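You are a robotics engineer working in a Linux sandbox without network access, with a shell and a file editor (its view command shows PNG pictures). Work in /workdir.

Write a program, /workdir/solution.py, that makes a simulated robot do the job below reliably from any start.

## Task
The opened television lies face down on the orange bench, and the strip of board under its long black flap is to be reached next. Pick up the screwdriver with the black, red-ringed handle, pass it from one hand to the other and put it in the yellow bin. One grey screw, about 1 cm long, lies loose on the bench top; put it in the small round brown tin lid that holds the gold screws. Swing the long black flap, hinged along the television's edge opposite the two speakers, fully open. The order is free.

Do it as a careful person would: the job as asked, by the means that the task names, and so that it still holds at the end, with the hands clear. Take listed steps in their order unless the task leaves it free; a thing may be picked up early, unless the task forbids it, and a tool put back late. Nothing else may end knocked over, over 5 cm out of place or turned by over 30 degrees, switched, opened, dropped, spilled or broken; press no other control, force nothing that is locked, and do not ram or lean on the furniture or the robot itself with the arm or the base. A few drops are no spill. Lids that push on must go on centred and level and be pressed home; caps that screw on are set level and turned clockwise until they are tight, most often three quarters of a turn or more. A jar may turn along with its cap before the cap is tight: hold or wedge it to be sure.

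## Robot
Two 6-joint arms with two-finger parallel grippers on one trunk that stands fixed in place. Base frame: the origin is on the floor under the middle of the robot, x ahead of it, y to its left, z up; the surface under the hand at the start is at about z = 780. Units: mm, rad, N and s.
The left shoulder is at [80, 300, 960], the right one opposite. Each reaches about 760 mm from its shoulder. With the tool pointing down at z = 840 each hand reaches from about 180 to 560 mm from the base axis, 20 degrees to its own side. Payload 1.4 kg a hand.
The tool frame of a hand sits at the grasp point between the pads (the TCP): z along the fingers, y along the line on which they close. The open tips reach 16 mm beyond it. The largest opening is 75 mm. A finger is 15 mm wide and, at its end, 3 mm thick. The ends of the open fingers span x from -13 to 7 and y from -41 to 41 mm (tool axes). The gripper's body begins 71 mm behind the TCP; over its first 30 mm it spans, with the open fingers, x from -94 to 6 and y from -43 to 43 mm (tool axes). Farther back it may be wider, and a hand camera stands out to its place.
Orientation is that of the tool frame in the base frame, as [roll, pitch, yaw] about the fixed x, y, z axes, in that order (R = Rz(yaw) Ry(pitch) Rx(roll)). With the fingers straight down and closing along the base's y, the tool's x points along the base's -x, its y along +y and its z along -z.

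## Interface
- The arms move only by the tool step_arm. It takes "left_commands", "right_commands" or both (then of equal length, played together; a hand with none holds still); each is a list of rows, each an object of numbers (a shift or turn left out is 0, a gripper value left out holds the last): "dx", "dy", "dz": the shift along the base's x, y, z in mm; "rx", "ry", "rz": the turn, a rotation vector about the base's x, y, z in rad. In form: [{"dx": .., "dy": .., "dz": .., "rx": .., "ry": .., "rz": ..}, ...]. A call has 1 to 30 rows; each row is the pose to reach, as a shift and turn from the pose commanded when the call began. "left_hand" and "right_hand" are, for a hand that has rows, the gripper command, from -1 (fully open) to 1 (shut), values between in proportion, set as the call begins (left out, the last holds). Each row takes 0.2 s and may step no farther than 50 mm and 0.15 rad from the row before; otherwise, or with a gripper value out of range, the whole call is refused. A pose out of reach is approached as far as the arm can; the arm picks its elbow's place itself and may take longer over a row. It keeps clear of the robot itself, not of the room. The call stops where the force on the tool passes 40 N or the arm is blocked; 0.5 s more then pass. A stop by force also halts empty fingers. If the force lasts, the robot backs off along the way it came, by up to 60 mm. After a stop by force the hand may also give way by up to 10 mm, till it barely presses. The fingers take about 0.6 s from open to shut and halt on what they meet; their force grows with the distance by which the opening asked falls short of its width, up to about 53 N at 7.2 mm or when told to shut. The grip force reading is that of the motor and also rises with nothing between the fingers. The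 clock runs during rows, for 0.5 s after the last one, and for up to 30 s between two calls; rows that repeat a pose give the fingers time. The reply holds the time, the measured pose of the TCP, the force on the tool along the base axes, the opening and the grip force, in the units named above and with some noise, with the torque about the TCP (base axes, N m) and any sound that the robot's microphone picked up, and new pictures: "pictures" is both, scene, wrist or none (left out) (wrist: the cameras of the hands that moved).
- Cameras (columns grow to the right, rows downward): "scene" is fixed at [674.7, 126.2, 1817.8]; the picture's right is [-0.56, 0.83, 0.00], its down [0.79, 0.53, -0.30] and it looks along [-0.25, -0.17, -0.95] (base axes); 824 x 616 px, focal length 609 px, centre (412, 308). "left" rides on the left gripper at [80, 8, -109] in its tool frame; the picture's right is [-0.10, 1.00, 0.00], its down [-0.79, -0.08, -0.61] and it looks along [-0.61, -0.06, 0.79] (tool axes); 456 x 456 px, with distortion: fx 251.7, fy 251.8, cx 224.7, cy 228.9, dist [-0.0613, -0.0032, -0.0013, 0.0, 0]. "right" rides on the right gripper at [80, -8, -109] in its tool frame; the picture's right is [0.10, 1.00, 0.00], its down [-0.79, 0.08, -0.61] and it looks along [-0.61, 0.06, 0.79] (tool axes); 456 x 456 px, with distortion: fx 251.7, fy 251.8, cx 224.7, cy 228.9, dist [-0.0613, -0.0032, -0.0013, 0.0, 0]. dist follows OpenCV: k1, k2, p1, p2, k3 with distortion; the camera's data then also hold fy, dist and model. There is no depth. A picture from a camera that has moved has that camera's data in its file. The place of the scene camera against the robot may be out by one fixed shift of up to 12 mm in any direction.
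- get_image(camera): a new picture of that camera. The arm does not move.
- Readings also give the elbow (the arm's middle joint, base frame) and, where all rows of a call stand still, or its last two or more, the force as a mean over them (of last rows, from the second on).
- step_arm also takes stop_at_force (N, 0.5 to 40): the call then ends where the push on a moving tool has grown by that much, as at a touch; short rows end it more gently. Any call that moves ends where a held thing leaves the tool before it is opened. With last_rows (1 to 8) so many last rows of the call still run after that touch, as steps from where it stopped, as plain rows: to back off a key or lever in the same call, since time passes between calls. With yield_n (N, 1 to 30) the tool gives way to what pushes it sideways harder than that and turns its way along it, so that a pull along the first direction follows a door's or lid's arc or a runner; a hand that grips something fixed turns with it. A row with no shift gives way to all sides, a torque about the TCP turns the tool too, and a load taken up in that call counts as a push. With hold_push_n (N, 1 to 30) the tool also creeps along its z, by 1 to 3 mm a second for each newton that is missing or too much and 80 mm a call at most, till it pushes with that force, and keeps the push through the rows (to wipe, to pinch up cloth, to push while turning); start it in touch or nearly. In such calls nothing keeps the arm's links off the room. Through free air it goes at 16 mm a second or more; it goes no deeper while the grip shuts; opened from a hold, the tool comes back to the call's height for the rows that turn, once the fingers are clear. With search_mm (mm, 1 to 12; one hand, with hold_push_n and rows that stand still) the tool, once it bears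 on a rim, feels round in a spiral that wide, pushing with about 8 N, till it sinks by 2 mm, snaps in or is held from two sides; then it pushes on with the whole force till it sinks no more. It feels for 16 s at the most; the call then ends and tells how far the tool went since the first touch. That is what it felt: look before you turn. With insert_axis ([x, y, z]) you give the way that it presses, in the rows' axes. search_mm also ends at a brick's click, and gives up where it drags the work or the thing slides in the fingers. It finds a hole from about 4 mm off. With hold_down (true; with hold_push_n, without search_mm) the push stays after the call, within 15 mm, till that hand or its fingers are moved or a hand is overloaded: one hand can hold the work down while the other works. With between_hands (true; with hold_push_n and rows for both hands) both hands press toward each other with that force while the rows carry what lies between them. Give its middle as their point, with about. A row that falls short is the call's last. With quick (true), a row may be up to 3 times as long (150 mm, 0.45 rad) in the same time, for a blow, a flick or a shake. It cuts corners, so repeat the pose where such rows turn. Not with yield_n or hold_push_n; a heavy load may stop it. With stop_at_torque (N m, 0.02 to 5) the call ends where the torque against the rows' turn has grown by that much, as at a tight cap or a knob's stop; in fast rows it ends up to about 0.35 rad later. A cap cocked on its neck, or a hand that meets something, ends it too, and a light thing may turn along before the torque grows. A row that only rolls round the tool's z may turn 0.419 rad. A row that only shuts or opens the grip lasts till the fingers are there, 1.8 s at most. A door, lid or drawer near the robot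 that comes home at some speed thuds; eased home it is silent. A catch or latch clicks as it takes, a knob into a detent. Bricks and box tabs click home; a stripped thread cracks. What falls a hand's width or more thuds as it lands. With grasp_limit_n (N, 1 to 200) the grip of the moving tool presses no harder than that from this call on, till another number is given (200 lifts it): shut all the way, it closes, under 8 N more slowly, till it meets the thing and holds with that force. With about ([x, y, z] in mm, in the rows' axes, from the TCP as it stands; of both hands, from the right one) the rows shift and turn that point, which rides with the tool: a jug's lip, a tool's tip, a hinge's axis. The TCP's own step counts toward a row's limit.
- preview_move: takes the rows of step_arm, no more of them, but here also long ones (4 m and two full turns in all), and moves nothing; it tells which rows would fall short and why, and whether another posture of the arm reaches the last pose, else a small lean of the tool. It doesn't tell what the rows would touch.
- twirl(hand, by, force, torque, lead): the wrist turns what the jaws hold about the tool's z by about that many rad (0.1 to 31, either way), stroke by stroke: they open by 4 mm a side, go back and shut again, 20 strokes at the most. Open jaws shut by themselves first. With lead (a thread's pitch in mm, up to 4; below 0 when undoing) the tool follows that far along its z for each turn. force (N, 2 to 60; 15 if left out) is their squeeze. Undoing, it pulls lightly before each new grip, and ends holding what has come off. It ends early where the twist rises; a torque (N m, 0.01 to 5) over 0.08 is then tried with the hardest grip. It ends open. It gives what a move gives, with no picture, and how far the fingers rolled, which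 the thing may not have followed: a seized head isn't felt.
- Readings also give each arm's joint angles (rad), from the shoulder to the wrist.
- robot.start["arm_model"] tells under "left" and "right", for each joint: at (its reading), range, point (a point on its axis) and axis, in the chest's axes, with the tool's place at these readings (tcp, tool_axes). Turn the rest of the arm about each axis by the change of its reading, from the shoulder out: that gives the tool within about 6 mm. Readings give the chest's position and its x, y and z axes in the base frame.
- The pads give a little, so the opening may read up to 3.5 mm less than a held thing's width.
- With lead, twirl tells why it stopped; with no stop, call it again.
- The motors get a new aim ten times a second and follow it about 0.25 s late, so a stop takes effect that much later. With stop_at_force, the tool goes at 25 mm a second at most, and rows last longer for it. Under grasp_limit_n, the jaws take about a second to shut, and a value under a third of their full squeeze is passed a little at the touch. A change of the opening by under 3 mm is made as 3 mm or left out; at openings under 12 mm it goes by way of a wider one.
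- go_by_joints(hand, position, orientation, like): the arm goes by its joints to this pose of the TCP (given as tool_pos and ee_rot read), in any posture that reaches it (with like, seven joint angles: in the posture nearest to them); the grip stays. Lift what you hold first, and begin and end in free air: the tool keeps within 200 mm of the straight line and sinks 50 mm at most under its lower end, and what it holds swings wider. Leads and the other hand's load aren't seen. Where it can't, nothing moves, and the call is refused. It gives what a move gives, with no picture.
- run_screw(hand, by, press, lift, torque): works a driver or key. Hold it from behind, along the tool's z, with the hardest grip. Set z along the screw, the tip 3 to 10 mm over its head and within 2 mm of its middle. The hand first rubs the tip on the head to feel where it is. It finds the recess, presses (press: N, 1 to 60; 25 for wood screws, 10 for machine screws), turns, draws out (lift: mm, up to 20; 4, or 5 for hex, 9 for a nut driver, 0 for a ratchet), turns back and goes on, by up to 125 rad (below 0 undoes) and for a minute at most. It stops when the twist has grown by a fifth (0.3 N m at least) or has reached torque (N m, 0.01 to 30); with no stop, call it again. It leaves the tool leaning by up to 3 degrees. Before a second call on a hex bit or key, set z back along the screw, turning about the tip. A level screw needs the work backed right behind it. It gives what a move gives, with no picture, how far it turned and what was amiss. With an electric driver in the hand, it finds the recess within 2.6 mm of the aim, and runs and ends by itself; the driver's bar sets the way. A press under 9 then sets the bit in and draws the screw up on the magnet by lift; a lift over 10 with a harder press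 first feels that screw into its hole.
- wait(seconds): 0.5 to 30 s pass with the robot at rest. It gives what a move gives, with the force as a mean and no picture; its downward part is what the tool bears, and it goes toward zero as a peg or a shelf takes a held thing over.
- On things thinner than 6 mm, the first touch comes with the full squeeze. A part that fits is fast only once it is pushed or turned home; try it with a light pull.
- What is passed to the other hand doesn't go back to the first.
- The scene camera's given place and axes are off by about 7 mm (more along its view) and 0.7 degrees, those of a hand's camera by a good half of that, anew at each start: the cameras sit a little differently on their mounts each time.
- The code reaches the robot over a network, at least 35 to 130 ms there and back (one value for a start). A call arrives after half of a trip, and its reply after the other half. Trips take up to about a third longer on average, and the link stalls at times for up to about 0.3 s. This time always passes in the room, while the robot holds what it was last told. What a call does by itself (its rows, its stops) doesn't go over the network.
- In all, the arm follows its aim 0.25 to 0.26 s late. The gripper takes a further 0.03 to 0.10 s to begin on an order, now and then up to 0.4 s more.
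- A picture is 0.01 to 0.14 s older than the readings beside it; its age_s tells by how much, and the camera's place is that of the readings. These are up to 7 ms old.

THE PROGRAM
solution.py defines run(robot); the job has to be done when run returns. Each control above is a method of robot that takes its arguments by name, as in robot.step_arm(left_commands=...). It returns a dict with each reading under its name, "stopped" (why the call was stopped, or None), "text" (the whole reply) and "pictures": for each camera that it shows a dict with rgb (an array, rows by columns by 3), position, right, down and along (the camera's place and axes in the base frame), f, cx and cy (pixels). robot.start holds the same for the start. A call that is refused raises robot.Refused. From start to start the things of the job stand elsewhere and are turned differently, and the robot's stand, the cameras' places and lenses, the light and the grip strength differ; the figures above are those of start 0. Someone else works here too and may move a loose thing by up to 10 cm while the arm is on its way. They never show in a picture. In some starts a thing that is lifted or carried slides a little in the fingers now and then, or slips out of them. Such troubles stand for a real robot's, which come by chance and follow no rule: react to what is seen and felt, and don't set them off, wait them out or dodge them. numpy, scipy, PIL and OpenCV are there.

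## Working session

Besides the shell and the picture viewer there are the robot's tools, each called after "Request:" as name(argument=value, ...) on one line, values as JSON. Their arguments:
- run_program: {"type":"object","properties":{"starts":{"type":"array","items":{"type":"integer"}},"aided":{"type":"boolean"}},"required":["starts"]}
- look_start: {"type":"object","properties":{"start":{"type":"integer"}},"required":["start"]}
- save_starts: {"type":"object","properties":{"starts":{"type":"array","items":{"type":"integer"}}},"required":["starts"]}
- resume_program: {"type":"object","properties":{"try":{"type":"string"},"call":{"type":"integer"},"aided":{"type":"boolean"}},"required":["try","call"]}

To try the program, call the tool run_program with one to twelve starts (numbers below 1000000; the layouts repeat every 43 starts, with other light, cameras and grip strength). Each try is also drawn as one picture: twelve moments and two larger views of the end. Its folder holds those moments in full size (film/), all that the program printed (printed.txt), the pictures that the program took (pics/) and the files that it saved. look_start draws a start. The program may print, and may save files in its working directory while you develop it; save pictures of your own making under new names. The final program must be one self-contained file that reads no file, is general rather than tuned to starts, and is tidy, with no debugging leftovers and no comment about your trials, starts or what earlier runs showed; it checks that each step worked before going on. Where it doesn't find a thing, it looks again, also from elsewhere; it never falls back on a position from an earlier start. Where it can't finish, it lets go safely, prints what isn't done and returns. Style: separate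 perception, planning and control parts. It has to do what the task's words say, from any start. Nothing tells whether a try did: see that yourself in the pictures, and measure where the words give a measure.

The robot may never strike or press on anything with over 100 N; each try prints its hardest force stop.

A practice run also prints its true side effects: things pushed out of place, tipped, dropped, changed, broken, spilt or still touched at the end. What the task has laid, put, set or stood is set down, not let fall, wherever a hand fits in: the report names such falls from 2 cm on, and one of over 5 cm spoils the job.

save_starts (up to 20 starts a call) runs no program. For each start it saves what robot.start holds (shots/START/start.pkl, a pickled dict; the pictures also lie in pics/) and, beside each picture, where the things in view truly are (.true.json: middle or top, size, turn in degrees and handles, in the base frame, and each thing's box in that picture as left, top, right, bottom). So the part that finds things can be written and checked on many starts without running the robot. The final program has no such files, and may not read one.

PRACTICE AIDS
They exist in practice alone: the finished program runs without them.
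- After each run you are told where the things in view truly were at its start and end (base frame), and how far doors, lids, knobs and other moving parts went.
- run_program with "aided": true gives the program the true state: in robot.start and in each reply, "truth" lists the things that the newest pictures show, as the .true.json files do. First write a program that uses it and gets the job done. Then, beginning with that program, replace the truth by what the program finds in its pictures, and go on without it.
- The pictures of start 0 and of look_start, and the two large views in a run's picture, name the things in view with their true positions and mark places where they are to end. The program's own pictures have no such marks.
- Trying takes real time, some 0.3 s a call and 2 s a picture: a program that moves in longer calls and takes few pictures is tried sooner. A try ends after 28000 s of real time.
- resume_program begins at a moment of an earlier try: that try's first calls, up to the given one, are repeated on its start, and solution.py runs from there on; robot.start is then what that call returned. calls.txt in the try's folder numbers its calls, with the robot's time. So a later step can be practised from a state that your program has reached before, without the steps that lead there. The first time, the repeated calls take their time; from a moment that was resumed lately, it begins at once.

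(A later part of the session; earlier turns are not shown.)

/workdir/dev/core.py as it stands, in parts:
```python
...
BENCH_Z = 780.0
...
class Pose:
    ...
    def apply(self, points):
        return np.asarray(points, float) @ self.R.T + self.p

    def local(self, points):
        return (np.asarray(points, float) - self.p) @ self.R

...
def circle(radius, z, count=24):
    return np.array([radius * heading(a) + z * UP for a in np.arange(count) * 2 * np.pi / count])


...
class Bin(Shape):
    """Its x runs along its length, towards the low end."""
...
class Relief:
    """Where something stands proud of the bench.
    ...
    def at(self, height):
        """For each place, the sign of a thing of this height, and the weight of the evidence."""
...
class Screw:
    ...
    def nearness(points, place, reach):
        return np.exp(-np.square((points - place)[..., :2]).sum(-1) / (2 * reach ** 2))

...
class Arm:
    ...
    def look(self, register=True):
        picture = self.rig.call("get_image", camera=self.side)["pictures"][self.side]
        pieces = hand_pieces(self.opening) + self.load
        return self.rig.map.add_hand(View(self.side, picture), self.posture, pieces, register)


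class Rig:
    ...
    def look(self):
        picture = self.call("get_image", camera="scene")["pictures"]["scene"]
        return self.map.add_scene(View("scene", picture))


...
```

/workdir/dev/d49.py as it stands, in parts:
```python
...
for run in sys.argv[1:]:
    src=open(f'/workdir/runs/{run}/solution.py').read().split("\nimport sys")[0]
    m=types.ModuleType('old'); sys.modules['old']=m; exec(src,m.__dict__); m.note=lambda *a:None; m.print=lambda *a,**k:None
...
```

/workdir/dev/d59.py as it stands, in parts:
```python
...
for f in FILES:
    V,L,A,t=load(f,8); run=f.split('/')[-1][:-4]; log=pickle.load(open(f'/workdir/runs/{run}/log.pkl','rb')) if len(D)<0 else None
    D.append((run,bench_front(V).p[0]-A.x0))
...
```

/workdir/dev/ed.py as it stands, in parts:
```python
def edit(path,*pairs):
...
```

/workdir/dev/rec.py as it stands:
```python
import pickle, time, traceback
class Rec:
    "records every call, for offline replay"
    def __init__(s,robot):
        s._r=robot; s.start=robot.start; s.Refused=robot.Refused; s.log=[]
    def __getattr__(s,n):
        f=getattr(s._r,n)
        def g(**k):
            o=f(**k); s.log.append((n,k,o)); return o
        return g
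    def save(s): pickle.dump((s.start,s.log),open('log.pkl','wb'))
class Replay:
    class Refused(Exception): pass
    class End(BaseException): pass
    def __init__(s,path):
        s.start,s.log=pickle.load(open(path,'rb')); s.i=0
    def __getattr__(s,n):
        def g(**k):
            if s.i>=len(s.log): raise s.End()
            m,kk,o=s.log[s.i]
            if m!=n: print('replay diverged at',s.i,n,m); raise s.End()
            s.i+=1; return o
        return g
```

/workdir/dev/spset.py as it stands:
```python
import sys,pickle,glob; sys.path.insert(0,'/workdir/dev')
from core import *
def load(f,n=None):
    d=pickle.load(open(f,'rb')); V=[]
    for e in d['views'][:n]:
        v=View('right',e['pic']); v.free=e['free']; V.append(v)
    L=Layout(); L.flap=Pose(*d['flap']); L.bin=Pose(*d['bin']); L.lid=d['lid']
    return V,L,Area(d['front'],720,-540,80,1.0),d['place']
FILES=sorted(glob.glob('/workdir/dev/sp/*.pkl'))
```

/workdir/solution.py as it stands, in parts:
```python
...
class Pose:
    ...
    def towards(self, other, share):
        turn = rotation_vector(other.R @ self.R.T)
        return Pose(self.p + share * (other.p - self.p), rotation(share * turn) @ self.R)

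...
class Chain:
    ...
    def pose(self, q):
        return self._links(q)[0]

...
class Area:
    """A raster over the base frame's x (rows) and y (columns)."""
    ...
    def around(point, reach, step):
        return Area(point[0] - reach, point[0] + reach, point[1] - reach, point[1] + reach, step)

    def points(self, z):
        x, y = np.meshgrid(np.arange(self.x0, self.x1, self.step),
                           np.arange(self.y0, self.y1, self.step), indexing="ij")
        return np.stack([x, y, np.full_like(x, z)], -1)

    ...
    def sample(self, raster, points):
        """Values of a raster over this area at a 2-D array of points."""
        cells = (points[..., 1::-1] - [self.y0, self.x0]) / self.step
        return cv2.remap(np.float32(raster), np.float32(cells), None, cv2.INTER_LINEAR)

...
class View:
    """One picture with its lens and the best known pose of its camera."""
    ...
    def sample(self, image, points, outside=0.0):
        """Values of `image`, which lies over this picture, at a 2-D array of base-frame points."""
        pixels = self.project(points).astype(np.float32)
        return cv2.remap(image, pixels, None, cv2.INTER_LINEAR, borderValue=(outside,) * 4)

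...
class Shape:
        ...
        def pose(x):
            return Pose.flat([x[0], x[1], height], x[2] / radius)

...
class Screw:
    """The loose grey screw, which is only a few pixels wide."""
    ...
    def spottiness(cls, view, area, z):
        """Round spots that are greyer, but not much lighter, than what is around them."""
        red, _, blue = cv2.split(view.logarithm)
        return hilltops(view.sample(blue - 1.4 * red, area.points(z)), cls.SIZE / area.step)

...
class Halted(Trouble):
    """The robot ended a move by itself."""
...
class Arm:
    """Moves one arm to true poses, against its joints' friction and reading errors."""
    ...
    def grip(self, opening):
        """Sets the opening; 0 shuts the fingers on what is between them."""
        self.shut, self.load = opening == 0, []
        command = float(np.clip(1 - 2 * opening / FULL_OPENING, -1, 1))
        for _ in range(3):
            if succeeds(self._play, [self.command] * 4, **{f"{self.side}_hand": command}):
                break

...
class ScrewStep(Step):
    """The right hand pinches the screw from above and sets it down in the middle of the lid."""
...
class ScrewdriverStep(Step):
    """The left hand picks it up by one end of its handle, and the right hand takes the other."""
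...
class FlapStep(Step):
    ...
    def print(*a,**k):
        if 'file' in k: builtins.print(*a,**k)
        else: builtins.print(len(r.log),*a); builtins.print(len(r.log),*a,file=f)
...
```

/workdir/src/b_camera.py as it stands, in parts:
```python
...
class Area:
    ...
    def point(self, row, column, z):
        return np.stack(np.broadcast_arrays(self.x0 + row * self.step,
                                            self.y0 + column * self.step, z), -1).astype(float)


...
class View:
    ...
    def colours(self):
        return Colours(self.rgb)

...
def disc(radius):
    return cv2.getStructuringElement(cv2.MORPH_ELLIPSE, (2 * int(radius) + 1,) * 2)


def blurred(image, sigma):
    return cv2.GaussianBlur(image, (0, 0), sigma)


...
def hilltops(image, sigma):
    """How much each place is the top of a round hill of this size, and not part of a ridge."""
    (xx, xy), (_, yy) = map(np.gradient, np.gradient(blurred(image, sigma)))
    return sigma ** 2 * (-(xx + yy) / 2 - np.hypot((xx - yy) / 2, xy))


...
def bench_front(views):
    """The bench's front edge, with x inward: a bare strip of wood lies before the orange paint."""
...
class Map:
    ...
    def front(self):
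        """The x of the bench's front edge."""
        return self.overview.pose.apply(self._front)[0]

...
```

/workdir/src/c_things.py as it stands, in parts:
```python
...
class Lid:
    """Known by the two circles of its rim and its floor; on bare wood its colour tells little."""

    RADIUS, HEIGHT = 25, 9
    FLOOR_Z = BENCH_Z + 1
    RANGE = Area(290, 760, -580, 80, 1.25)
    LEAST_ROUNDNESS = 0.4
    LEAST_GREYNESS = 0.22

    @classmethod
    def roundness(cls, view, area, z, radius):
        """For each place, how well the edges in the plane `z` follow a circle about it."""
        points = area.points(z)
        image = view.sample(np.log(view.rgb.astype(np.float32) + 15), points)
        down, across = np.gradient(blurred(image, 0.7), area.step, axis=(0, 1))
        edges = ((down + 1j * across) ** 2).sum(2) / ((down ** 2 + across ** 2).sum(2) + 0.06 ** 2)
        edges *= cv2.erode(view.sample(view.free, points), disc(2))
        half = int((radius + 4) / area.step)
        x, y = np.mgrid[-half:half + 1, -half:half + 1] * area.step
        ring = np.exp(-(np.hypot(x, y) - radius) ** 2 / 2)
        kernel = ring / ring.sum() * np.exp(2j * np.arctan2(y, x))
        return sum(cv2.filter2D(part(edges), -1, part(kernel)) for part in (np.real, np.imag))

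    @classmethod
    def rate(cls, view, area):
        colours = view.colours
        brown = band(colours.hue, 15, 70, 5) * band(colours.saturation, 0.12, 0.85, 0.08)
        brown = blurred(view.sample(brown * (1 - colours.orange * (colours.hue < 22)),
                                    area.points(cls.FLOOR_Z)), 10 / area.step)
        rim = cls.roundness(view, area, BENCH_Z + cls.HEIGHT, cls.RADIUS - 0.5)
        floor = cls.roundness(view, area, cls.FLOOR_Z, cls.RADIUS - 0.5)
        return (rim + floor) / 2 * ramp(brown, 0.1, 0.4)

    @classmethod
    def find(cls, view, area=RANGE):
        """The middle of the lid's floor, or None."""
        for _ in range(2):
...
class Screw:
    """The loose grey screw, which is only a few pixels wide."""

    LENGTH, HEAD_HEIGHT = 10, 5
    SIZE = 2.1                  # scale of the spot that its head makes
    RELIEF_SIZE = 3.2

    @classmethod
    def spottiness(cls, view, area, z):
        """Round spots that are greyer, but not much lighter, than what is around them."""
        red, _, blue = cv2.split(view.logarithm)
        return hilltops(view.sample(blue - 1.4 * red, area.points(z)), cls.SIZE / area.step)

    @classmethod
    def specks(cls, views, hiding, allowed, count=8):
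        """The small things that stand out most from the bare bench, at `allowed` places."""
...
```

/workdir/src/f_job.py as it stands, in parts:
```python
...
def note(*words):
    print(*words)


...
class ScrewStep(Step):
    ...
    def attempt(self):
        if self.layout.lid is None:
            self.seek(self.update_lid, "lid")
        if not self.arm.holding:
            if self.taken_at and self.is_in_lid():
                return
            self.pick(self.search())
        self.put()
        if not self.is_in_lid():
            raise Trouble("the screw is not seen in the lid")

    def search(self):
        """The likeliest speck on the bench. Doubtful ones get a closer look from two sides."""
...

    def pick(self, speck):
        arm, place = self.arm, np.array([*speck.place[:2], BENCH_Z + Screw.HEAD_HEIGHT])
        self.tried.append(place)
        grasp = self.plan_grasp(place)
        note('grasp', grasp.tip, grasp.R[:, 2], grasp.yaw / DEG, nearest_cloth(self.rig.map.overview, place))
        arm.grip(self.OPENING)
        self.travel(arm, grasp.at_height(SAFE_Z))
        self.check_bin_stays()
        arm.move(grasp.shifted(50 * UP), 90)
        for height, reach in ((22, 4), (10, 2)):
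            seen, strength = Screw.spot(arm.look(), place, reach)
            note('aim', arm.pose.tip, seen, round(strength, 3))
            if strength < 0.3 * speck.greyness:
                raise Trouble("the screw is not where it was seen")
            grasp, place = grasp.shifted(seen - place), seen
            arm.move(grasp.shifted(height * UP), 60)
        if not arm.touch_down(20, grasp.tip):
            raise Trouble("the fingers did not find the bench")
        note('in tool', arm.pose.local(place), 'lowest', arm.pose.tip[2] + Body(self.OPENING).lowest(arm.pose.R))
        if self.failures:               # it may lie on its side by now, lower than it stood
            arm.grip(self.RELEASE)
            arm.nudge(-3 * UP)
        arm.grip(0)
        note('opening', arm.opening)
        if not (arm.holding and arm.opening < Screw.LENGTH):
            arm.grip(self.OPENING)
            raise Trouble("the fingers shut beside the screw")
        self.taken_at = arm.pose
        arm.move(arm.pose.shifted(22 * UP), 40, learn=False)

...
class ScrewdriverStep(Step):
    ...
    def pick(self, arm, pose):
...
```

View /workdir/v/m.png

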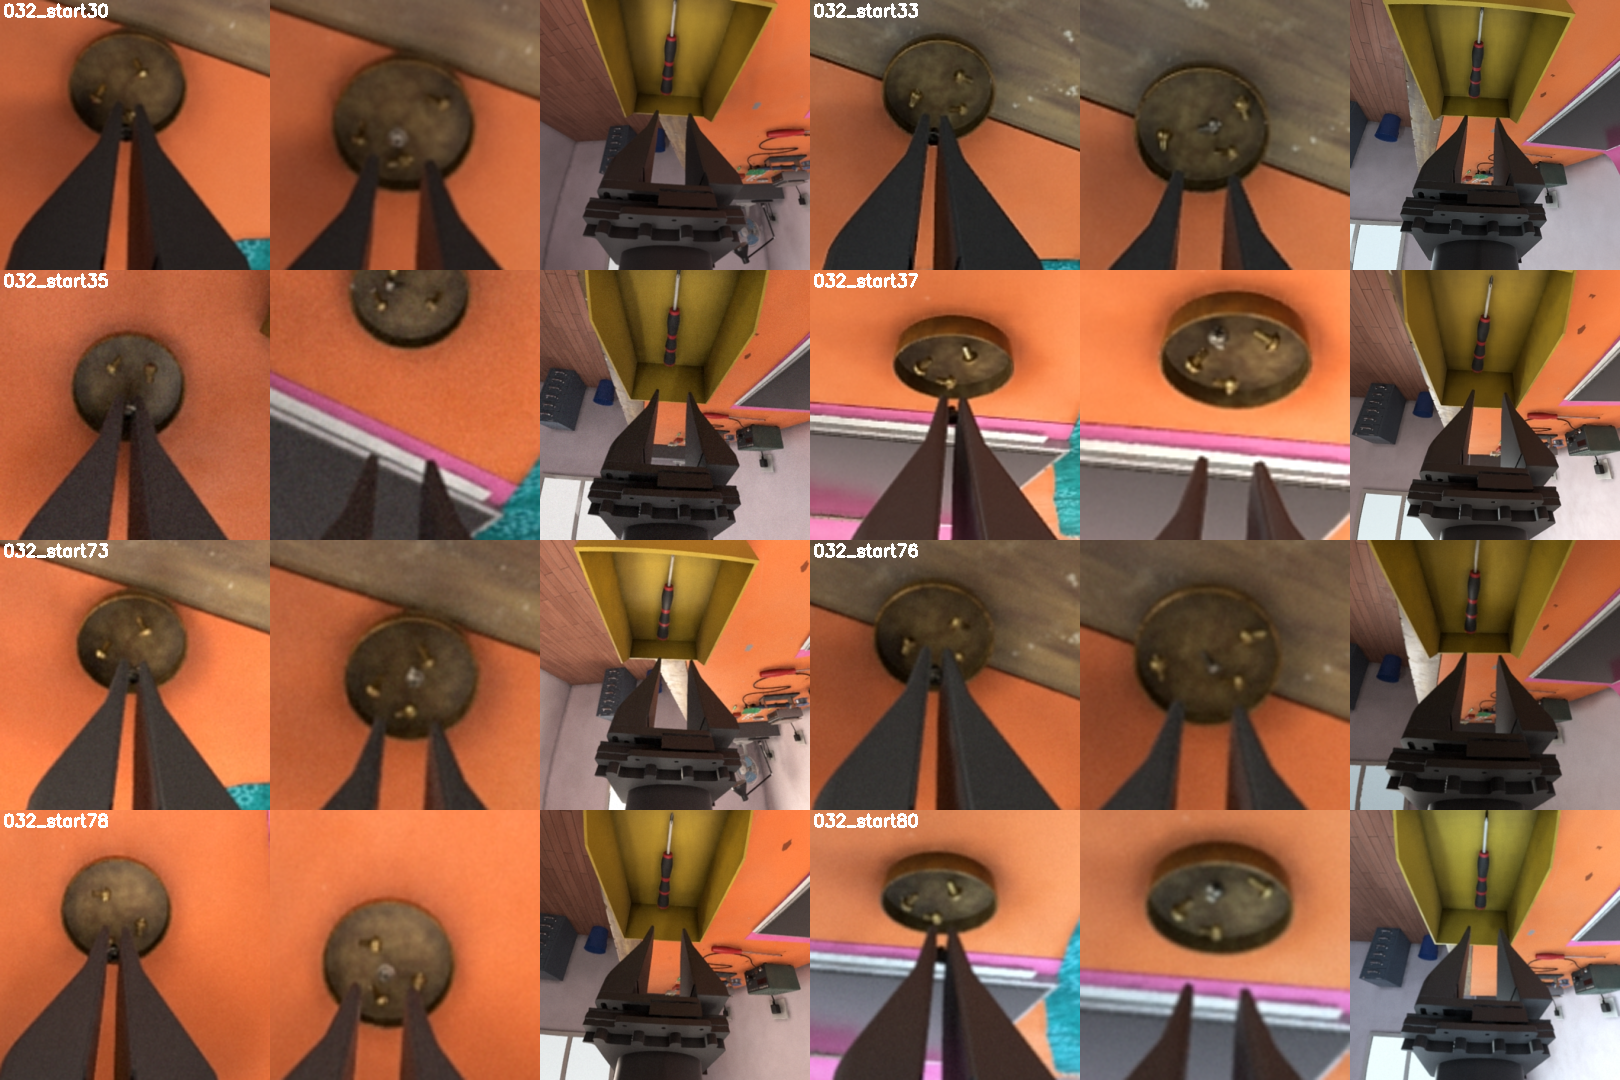

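```bash
cd /workdir/dev; cat > d63.py <<'E'
"replays runs; keeps the search views and the aiming views of the first pick"
import sys,pickle,types; sys.path.insert(0,'/workdir/dev')
from rec import Replay
import numpy as np
def keep(v): return dict(pic=dict(rgb=v.rgb,position=v.pose.p,right=v.pose.R[:,0],down=v.pose.R[:,1],along=v.pose.R[:,2],f=v.focal[0],fy=v.focal[1],cx=v.centre[0],cy=v.centre[1],dist=v.distortion),free=v.free)
for run in sys.argv[1:]:
    src=open(f'/workdir/runs/{run}/solution.py').read().split("\nimport sys")[0]
    m=types.ModuleType('old'); sys.modules['old']=m; exec(src,m.__dict__); m.note=lambda *a:None; m.print=lambda *a,**k:None
    r=Replay(f'/workdir/runs/{run}/log.pkl'); last={'aims':[]}; sp=m.Screw.specks.__func__; so=m.Screw.spot.__func__
    def specks(cls,views,*a,**k): last.update(views=list(views),aims=[]); return sp(cls,views,*a,**k)
    def spot(cls,v,e,reach): o=so(cls,v,e,reach); last['aims'].append((v,e,o[0])); return o
    m.Screw.specks=classmethod(specks); m.Screw.spot=classmethod(spot)
    def put(s):
        L=s.layout; pickle.dump(dict(views=[keep(v) for v in last['views']],aims=[(keep(v),e,o) for v,e,o in last['aims']],front=s.rig.map.front,flap=(L.flap.p,L.flap.R),bin=(L.bin.p,L.bin.R),lid=L.lid,place=last['aims'][-1][2]),open(f'/workdir/dev/sa/{run}.pkl','wb'))
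        print(run,end=' ',flush=True); raise r.End()
    m.ScrewStep.put=put
    try: m.run(r)
    except r.End: pass
E
mkdir -p sa; (OMP_NUM_THREADS=1 python3 d63.py 032_start30 032_start33 032_start35 032_start37 &  OMP_NUM_THREADS=1 python3 d63.py 032_start73 032_start76 032_start78 032_start80; wait)
cat > d64.py <<'E'
from spset import *
R=[]
for f in sorted(glob.glob('/workdir/dev/sa/*.pkl')):
    d=pickle.load(open(f,'rb')); T=[]; c=d['aims'][0][1]; a=Area.around(c,20,0.2)
    for e,exp,got in d['aims']:
        v=View('right',e['pic']); v.free=e['free']; im=np.ascontiguousarray(v.sample(v.rgb,a.points(785))[:200,:200,::-1]); im=np.uint8(np.clip((im-np.median(im))*2.5+120,0,255))
        s=Screw.spottiness(v,a,785)[:200,:200]; s=np.ascontiguousarray(np.dstack([np.uint8(np.clip(s*5000+40,0,255))]*3))
        for p,col in ((exp,(0,0,255)),(got,(0,255,0))): cv2.drawMarker(s,(int((p[1]-a.y0)/.2),int((p[0]-a.x0)/.2)),col,0,7)
        T+=[im,s]
    R.append(np.hstack(T)); cv2.putText(R[-1],f[-6:-4],(3,14),0,.5,(0,255,255))
cv2.imwrite('/workdir/v/m.png',np.vstack([np.hstack(R[i:i+2]) for i in range(0,len(R),2)]))
E
python3 d64.py
```

```text
032_start73 032_start30 032_start76 032_start33 032_start78 032_start35 032_start80 032_start37 
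```

View /workdir/v/m.png

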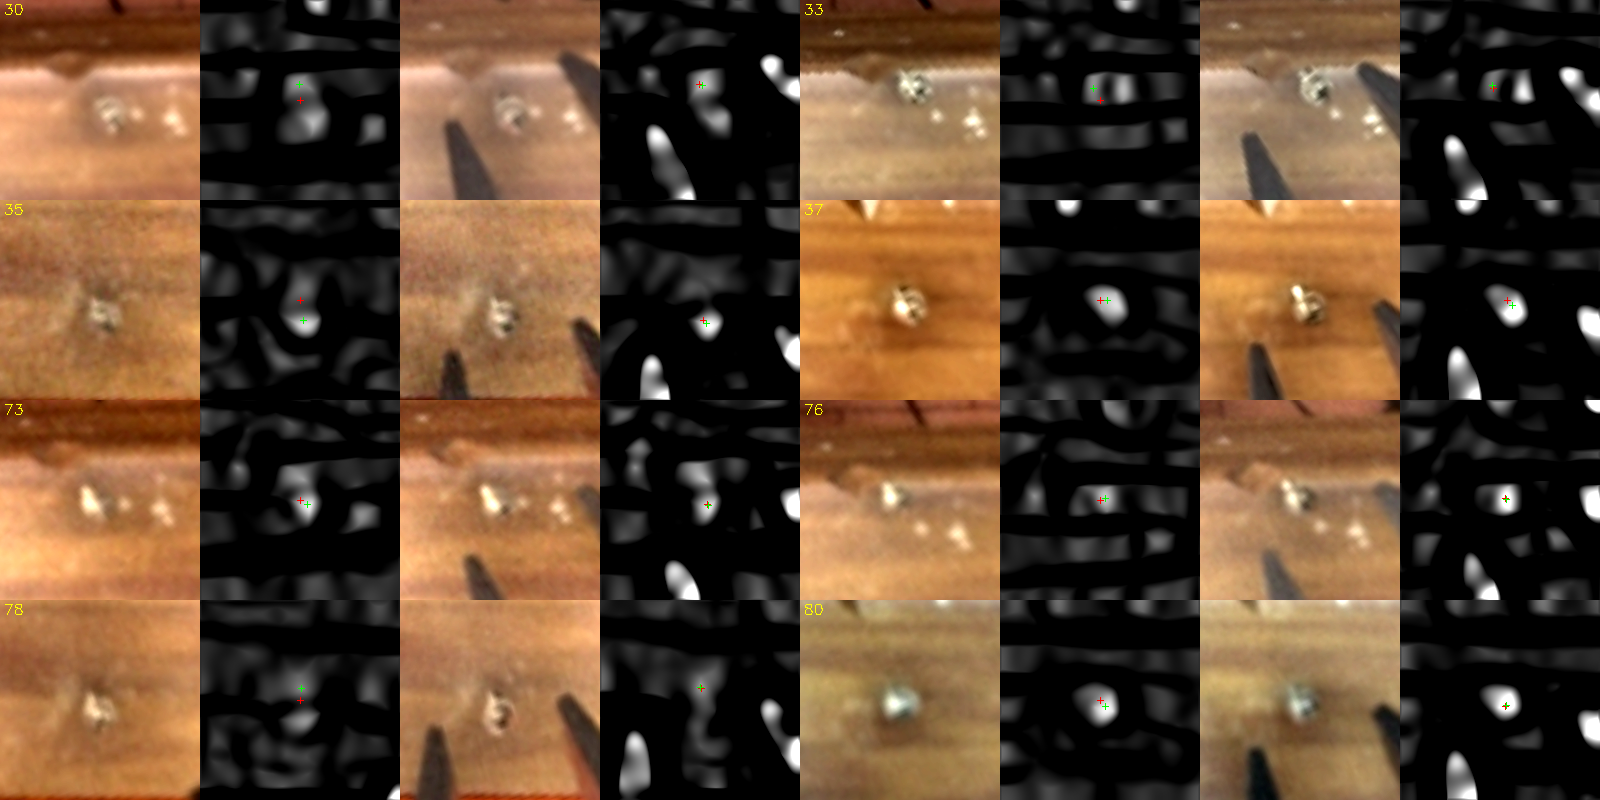

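```bash
cd /workdir/dev; cat > d65.py <<'E'
from spset import *
R=[]
def mk(e): v=View('right',e['pic']); v.free=e['free']; return v
for f in sorted(glob.glob('/workdir/dev/sa/*.pkl'))[int(sys.argv[1]):][:8]:
    d=pickle.load(open(f,'rb')); T=[]; c=d['aims'][0][1]; a=Area.around(c,20,0.2); V=[mk(e) for e in d['views']]; front=bench_front(V); hid=[Pose(*d['bin']).apply(Bin.corners)]
    for e,exp,got in d['aims']:
        v=mk(e); im=np.ascontiguousarray(v.sample(v.rgb,a.points(785))[:200,:200,::-1]); im=np.uint8(np.clip((im-np.median(im))*2.5+120,0,255))
        b=Area.around(c,40,0.5); r=Relief([v]+V,b,front.local(b.points(780))[...,0]>float(sys.argv[2]),hid)
        if len(sys.argv)<4: r.views=r.views[:1]
        sign,ev=r.at(5); h=hilltops(sign,3.2/.5); s=b.sample(h,a.points(785))[:200,:200]; print('%.2f'%s.max(),end=' ')
        i,j=np.unravel_index(s.argmax(),s.shape); cv2.drawMarker(im,(int(j),int(i)),(0,255,0),0,5)
        s=np.ascontiguousarray(np.dstack([np.uint8(np.clip(b.sample(sign,a.points(785))[:200,:200]*50,0,255))]*3))
        T+=[im,s]
    R.append(np.hstack(T)); cv2.putText(R[-1],f[-6:-4],(3,14),0,.5,(0,255,255))
cv2.imwrite('/workdir/v/m.png',np.vstack([np.hstack(R[i:i+2]) for i in range(0,len(R),2)]))
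E
python3 d65.py 0 3
```

```text
0.62 0.66 0.50 0.93 0.30 0.63 0.57 0.46 0.66 0.71 0.70 0.70 0.58 0.71 0.72 0.45 
```

View /workdir/v/m.png

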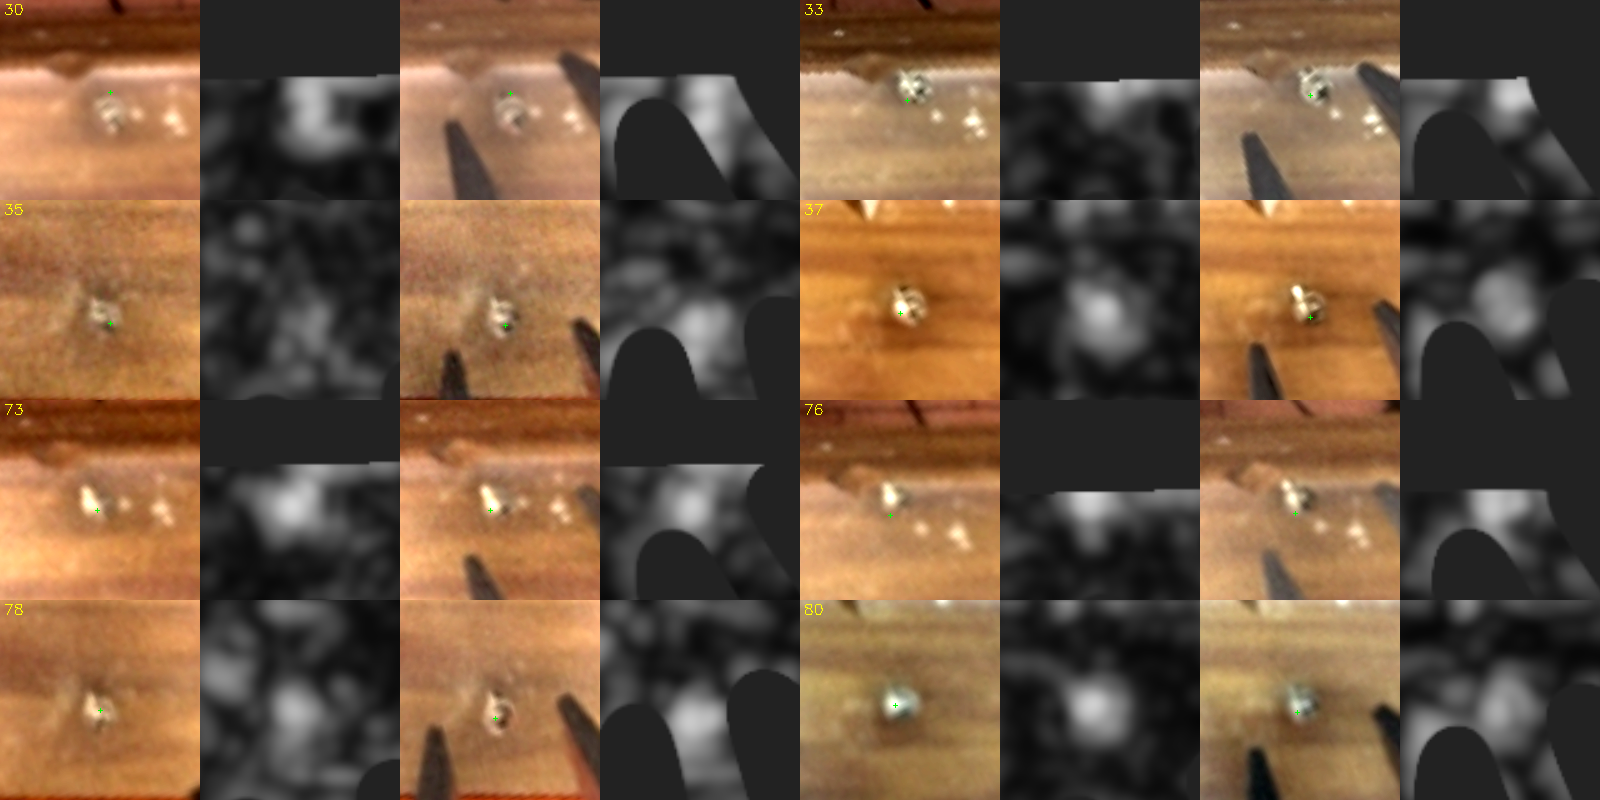

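```bash
cd /workdir/dev; cat > d66.py <<'E'
from spset import *
R=[]
def mk(e): v=View('right',e['pic']); v.free=e['free']; return v
def texture(view,area,z,pool=2.0):
    pts=area.points(z); im=blurred(view.sample(view.logarithm,pts),0.5/area.step)
    free=cv2.erode(view.sample(view.free,pts),disc(2/area.step))
    dx,dy=np.gradient(im,area.step,axis=(0,1))
    xx,xy,yy=(blurred((a*b).sum(2)*free,pool/area.step) for a,b in ((dx,dx),(dx,dy),(dy,dy)))
    return np.sqrt(np.maximum((xx+yy)/2-np.hypot((xx-yy)/2,xy),0))
F=sorted(glob.glob('/workdir/dev/sa/*.pkl'))
for f in [f for f in F if sys.argv[1] in f][int(sys.argv[2]):][:12]:
    d=pickle.load(open(f,'rb')); T=[]; c=exp=d['aims'][0][1]; a=Area.around(c,20,0.25)
    for (e,_,got),reach in zip(d['aims'],(4,3)):
        v=mk(e); im=np.ascontiguousarray(v.sample(v.rgb,a.points(785))[:160,:160,::-1]); im=np.uint8(np.clip((im-np.median(im))*2.5+120,0,255))
        s=texture(v,a,785)[:160,:160]; r=s**2*Screw.nearness(a.points(785),exp,reach)[:160,:160]
        i,j=np.unravel_index(r.argmax(),s.shape); cv2.drawMarker(im,(int(j),int(i)),(0,255,0),0,5); exp=a.point(i,j,785); print('%.3f'%s[i,j],end=' ')
        cv2.circle(im,(int((got[1]-a.y0)/.25),int((got[0]-a.x0)/.25)),1,(255,0,0),-1)
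        T+=[im,np.dstack([np.uint8(np.clip(s/s[i,j]*200,0,255))]*3)]
    R.append(np.hstack(T)); cv2.putText(R[-1],f[-7:-4],(3,14),0,.5,(0,255,255))
R+=[R[0]*0]*(len(R)%2)
cv2.imwrite('/workdir/v/m.png',np.vstack([np.hstack(R[i:i+2]) for i in range(0,len(R),2)]))
E
python3 d66.py 032 0; (OMP_NUM_THREADS=1 python3 d63.py 025_start100 025_start102 025_start106 025_start72 028_start87 028_start96 028_start97 028_start92 > /tmp/a.txt 2>&1 &);  (OMP_NUM_THREADS=1 python3 d63.py 025_start88 025_start93 028_start108 028_start95 024_start53 024_start54 020_start57 020_start23 > /tmp/b.txt 2>&1 &)
```

```text
0.097 0.140 0.182 0.238 0.113 0.178 0.182 0.204 0.140 0.196 0.172 0.184 0.148 0.171 0.159 0.128 
```

View /workdir/v/m.png

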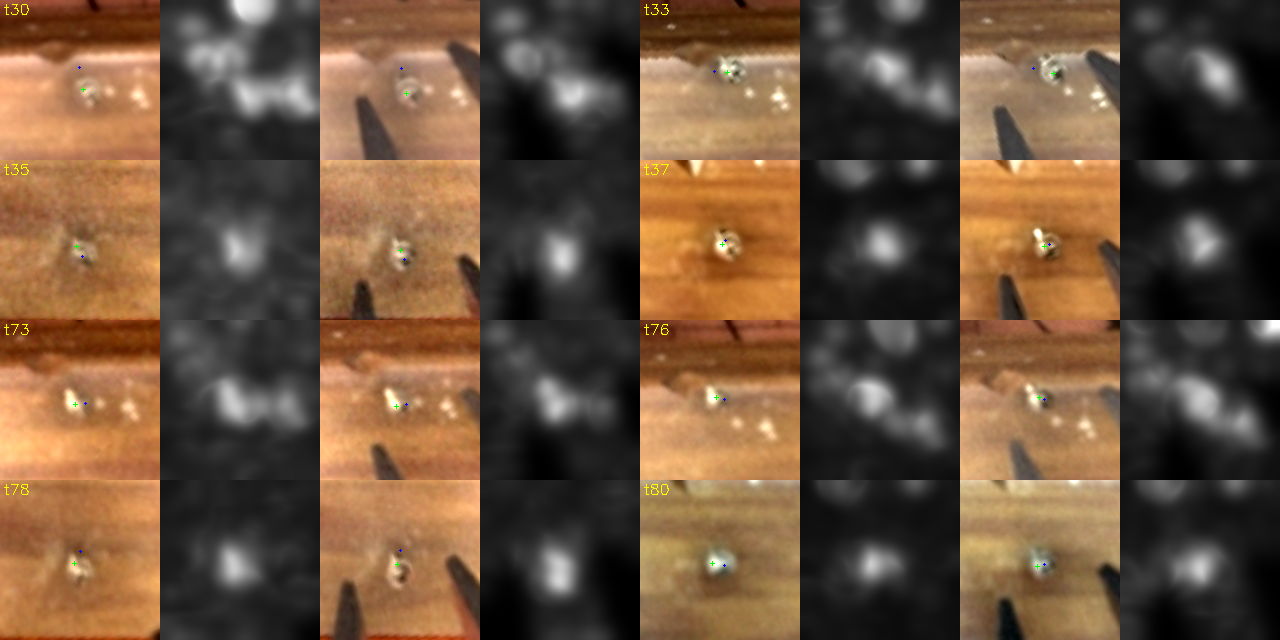

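```bash
cd /workdir/dev; sleep 240; cat /tmp/a.txt /tmp/b.txt | tail -5 | cut -c1-300; grep -l "DROP.*screw" ../runs/*/notes.txt; ls sa
```

```text
025_start100 025_start102 025_start106 025_start72 028_start87 028_start96 028_start97 025_start88 025_start93 028_start108 028_start95 024_start53 024_start54 020_start57 020_start23 
../runs/022_start46/notes.txt
../runs/022_start50/notes.txt
../runs/022_start62/notes.txt
../runs/022_start71/notes.txt
../runs/023_start49/notes.txt
../runs/023_start51/notes.txt
../runs/023_start52/notes.txt
../runs/023_start54/notes.txt
../runs/023_start55/notes.txt
020_start23.pkl
020_start57.pkl
024_start53.pkl
024_start54.pkl
025_start100.pkl
025_start102.pkl
025_start106.pkl
025_start72.pkl
025_start88.pkl
025_start93.pkl
028_start108.pkl
028_start87.pkl
028_start95.pkl
028_start96.pkl
028_start97.pkl
032_start30.pkl
032_start33.pkl
032_start35.pkl
032_start37.pkl
032_start73.pkl
032_start76.pkl
032_start78.pkl
032_start80.pkl
```

```bash
cd /workdir/dev; python3 d66.py /02 0; cp ../v/m.png /tmp/m1.png;  python3 d66.py /02 12; python3 -c "
import cv2,numpy as np
cv2.imwrite('/workdir/v/m.png',np.vstack([cv2.imread(f) for f in ('/tmp/m1.png','/workdir/v/m.png')]))"; cat > d67.py <<'E'
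"replays runs; keeps the aiming views of every pick after the first"
import sys,pickle,types; sys.path.insert(0,'/workdir/dev')
from rec import Replay
import numpy as np
def keep(v): return dict(pic=dict(rgb=v.rgb,position=v.pose.p,right=v.pose.R[:,0],down=v.pose.R[:,1],along=v.pose.R[:,2],f=v.focal[0],fy=v.focal[1],cx=v.centre[0],cy=v.centre[1],dist=v.distortion),free=v.free)
for run in sys.argv[1:]:
    src=open(f'/workdir/runs/{run}/solution.py').read().split("\nimport sys")[0]
    m=types.ModuleType('old'); sys.modules['old']=m; exec(src,m.__dict__); m.note=lambda *a:None; m.print=lambda *a,**k:None
    r=Replay(f'/workdir/runs/{run}/log.pkl'); aims=[]; so=m.Screw.spot.__func__
    todo=eval(open(f'/workdir/runs/{run}/notes.txt').readline().split('scenario')[1]); move0=m.Arm.move; count={}
    def move(s,goal,speed=130.0,learn=True):
        if s.holding:
            key=(s.side,'sd' if s.load else 'screw'); count[key]=count.get(key,0)+1
            for t in todo:
                if (t[0],t[1])==key and int(t[2])==count[key]:
                    todo.remove(t); move0(s,s.pose.towards(goal,float(t[3])),speed,learn)
                    load=s.load; s.grip(s.opening+(14 if load else 6)); s.grip(0); s.load=load
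                    raise m.Halted('the held thing left the tool')
        return move0(s,goal,speed,learn)
    m.Arm.move=move
    def spot(cls,v,e,reach):
        o=so(cls,v,e,reach); aims.append((keep(v),e,o[0]))
        if reach<6 and len(aims)>3:
            pickle.dump(dict(aims=aims[-2:]),open(f'/workdir/dev/sa/L{run}.pkl','wb')); print(run,end=' ',flush=True); raise r.End()
        return o
    m.Screw.spot=classmethod(spot)
    def stop(s): raise r.End()
    m.ScrewdriverStep.attempt=stop
    try: m.run(r)
    except r.End: pass
E
(OMP_NUM_THREADS=1 python3 d67.py 022_start46 022_start50 022_start62 022_start71 > /tmp/a.txt 2>&1 &);  (OMP_NUM_THREADS=1 python3 d67.py 023_start49 023_start51 023_start52 023_start54 023_start55 > /tmp/b.txt 2>&1 &)
```

```text
0.176 0.217 0.088 0.142 0.189 0.213 0.168 0.209 0.160 0.238 0.158 0.181 0.207 0.200 0.124 0.172 0.241 0.228 0.258 0.228 0.167 0.250 0.253 0.246 0.189 0.198 0.141 0.194 0.132 0.181 0.173 0.241 
```

View /workdir/v/m.png

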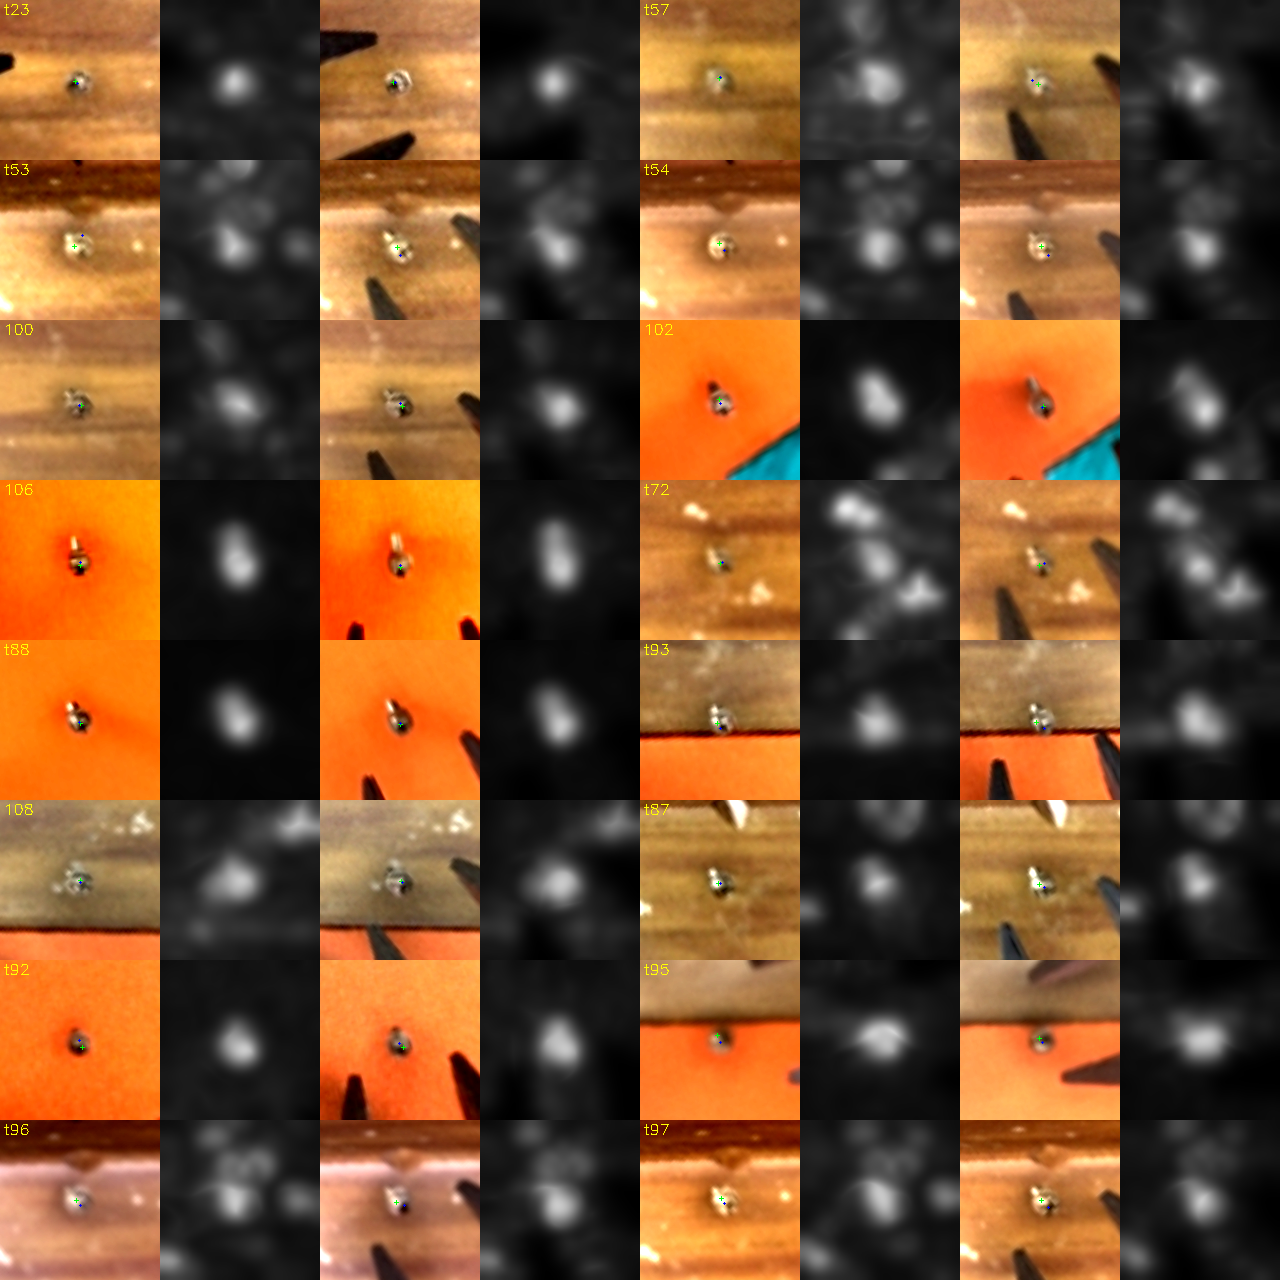

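```bash
cd /workdir; cat > /tmp/e7.py <<'E'
import sys; sys.path.insert(0,'/workdir/dev')
from ed import edit
edit('c_things.py',
(('    @classmethod\n    def spot(cls, view, expected, reach):',None),'''    @classmethod
    def spot(cls, view, expected, reach):
        """Where a close view shows it, within about `reach` of the expected place; or None.

        From near by it glints, but unlike the grain of the wood it has edges in all directions.
        """
        area = Area.around(expected, 2 * reach + 9, 0.25)
        points = area.points(expected[2])
        free = view.sample(view.free & (view.colours.teal < 0.5), points)
        image = blurred(view.sample(view.logarithm, points), 0.5 / area.step)
        slopes = np.gradient(image * 1.0, area.step, axis=(0, 1))
        free = cv2.erode(free, disc(2 / area.step))
        xx, xy, _, yy = (blurred((a * b).sum(2) * free, cls.SIZE / area.step)
                         for a, b in product(slopes, slopes))
        edges = (xx + yy) / 2 - np.hypot((xx - yy) / 2, xy)
        rating = edges * cls.nearness(points, expected, reach)
        best = np.unravel_index(rating.argmax(), rating.shape)
        cls.last = np.sqrt(rating[best])
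        return points[best] if rating[best] > cls.FAINTEST_EDGES ** 2 else None
'''.replace('image * 1.0','image')),
('''    RELIEF_SIZE = 3.2
''','''    RELIEF_SIZE = 3.2
    FAINTEST_EDGES = 0.05
'''))
edit('f_job.py',
('''        for height, reach in ((22, 4), (10, 2)):
            seen, strength = Screw.spot(arm.look(), place, reach)
            note('aim', arm.pose.tip, seen, round(strength, 3))
            if strength < 0.3 * speck.greyness:
''','''        for height, reach in ((22, 4), (10, 3)):
            seen = Screw.spot(arm.look(), place, reach)
            note('aim', arm.pose.tip, seen, '%.3f' % Screw.last)
            if seen is None:
'''),
('''            self.pick(self.search())''','''            self.pick(self.search().place)'''),
('''    def pick(self, speck):
        arm, place = self.arm, np.array([*speck.place[:2], BENCH_Z + Screw.HEAD_HEIGHT])
''','''    def pick(self, place):
        arm, place = self.arm, np.array([*place[:2], BENCH_Z + Screw.HEAD_HEIGHT])
'''))
E
python3 /tmp/e7.py; dev/build.sh dev/x3.py; sleep 200; cat /tmp/a.txt /tmp/b.txt | cut -c1-200; cd dev; cat > d68.py <<'E'
from spset import *
def mk(e): v=View('right',e['pic']); v.free=e['free']; return v
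S=[];N=[]
for f in sorted(glob.glob('/workdir/dev/sa/*.pkl')):
    d=pickle.load(open(f,'rb')); exp=d['aims'][0][1]; o=[]
    for (e,_,got),reach in zip(d['aims'],(4,3)):
        v=mk(e); p=Screw.spot(v,exp,reach); o.append('%.3f/%.1f'%(Screw.last,np.linalg.norm(p-got) if p is not None else -1)); exp=got if p is None else p
        if reach==4:
            Screw.spot(v,exp+[18,-10,0],reach); N.append(Screw.last)
    print(f.split('/')[-1][:-4].replace('_start',':'),*o,end='; ')
print('\nbeside',np.sort(N).round(3))
E
python3 d68.py;  python3 d66.py /L 0
```

```text
022_start50 022_start62 022_start71 023_start49 023_start51 023_start52 
020:23 0.167/1.0 0.208/0.8; 020:57 0.087/0.5 0.132/1.6; 024:53 0.173/2.9 0.206/2.3; 024:54 0.164/2.2 0.200/3.2; 025:100 0.153/0.5 0.232/0.6; 025:102 0.157/1.3 0.159/0.6; 025:106 0.199/0.7 0.195/0.4; 025:72 0.121/0.6 0.166/1.3; 025:88 0.232/0.3 0.222/0.2; 025:93 0.250/1.9 0.224/2.8; 028:108 0.164/0.6 0.246/0.5; 028:87 0.244/0.7 0.239/1.5; 028:92 0.175/1.4 0.194/0.9; 028:95 0.136/1.7 0.190/1.3; 028:96 0.127/1.8 0.177/2.0; 028:97 0.169/1.7 0.233/2.7; 032:30 0.088/5.3 0.134/6.1; 032:33 0.161/3.2 0.219/5.0; 032:35 0.106/3.1 0.165/2.6; 032:37 0.175/1.2 0.197/1.4; 032:73 0.132/2.7 0.188/2.6; 032:76 0.166/2.2 0.179/1.6; 032:78 0.140/3.4 0.165/3.5; 032:80 0.143/2.8 0.120/2.0; L022:50 0.259/1.0 0.213/1.3; L022:62 0.206/2.0 0.263/2.2; L022:71 0.248/0.5 0.275/1.3; L023:49 0.146/6.8 0.144/5.3; L023:51 0.138/0.5 0.165/0.5; L023:52 0.228/2.0 0.301/3.1; 
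beside [0.008 0.009 0.009 0.011 0.013 0.013 0.015 0.015 0.017 0.019 0.02  0.021
 0.023 0.024 0.024 0.025 0.025 0.026 0.028 0.028 0.037 0.04  0.04  0.046
 0.048 0.05  0.057 0.06  0.068 0.086]
0.282 0.219 0.237 0.271 0.252 0.285 0.168 0.162 0.143 0.170 0.241 0.311 
```

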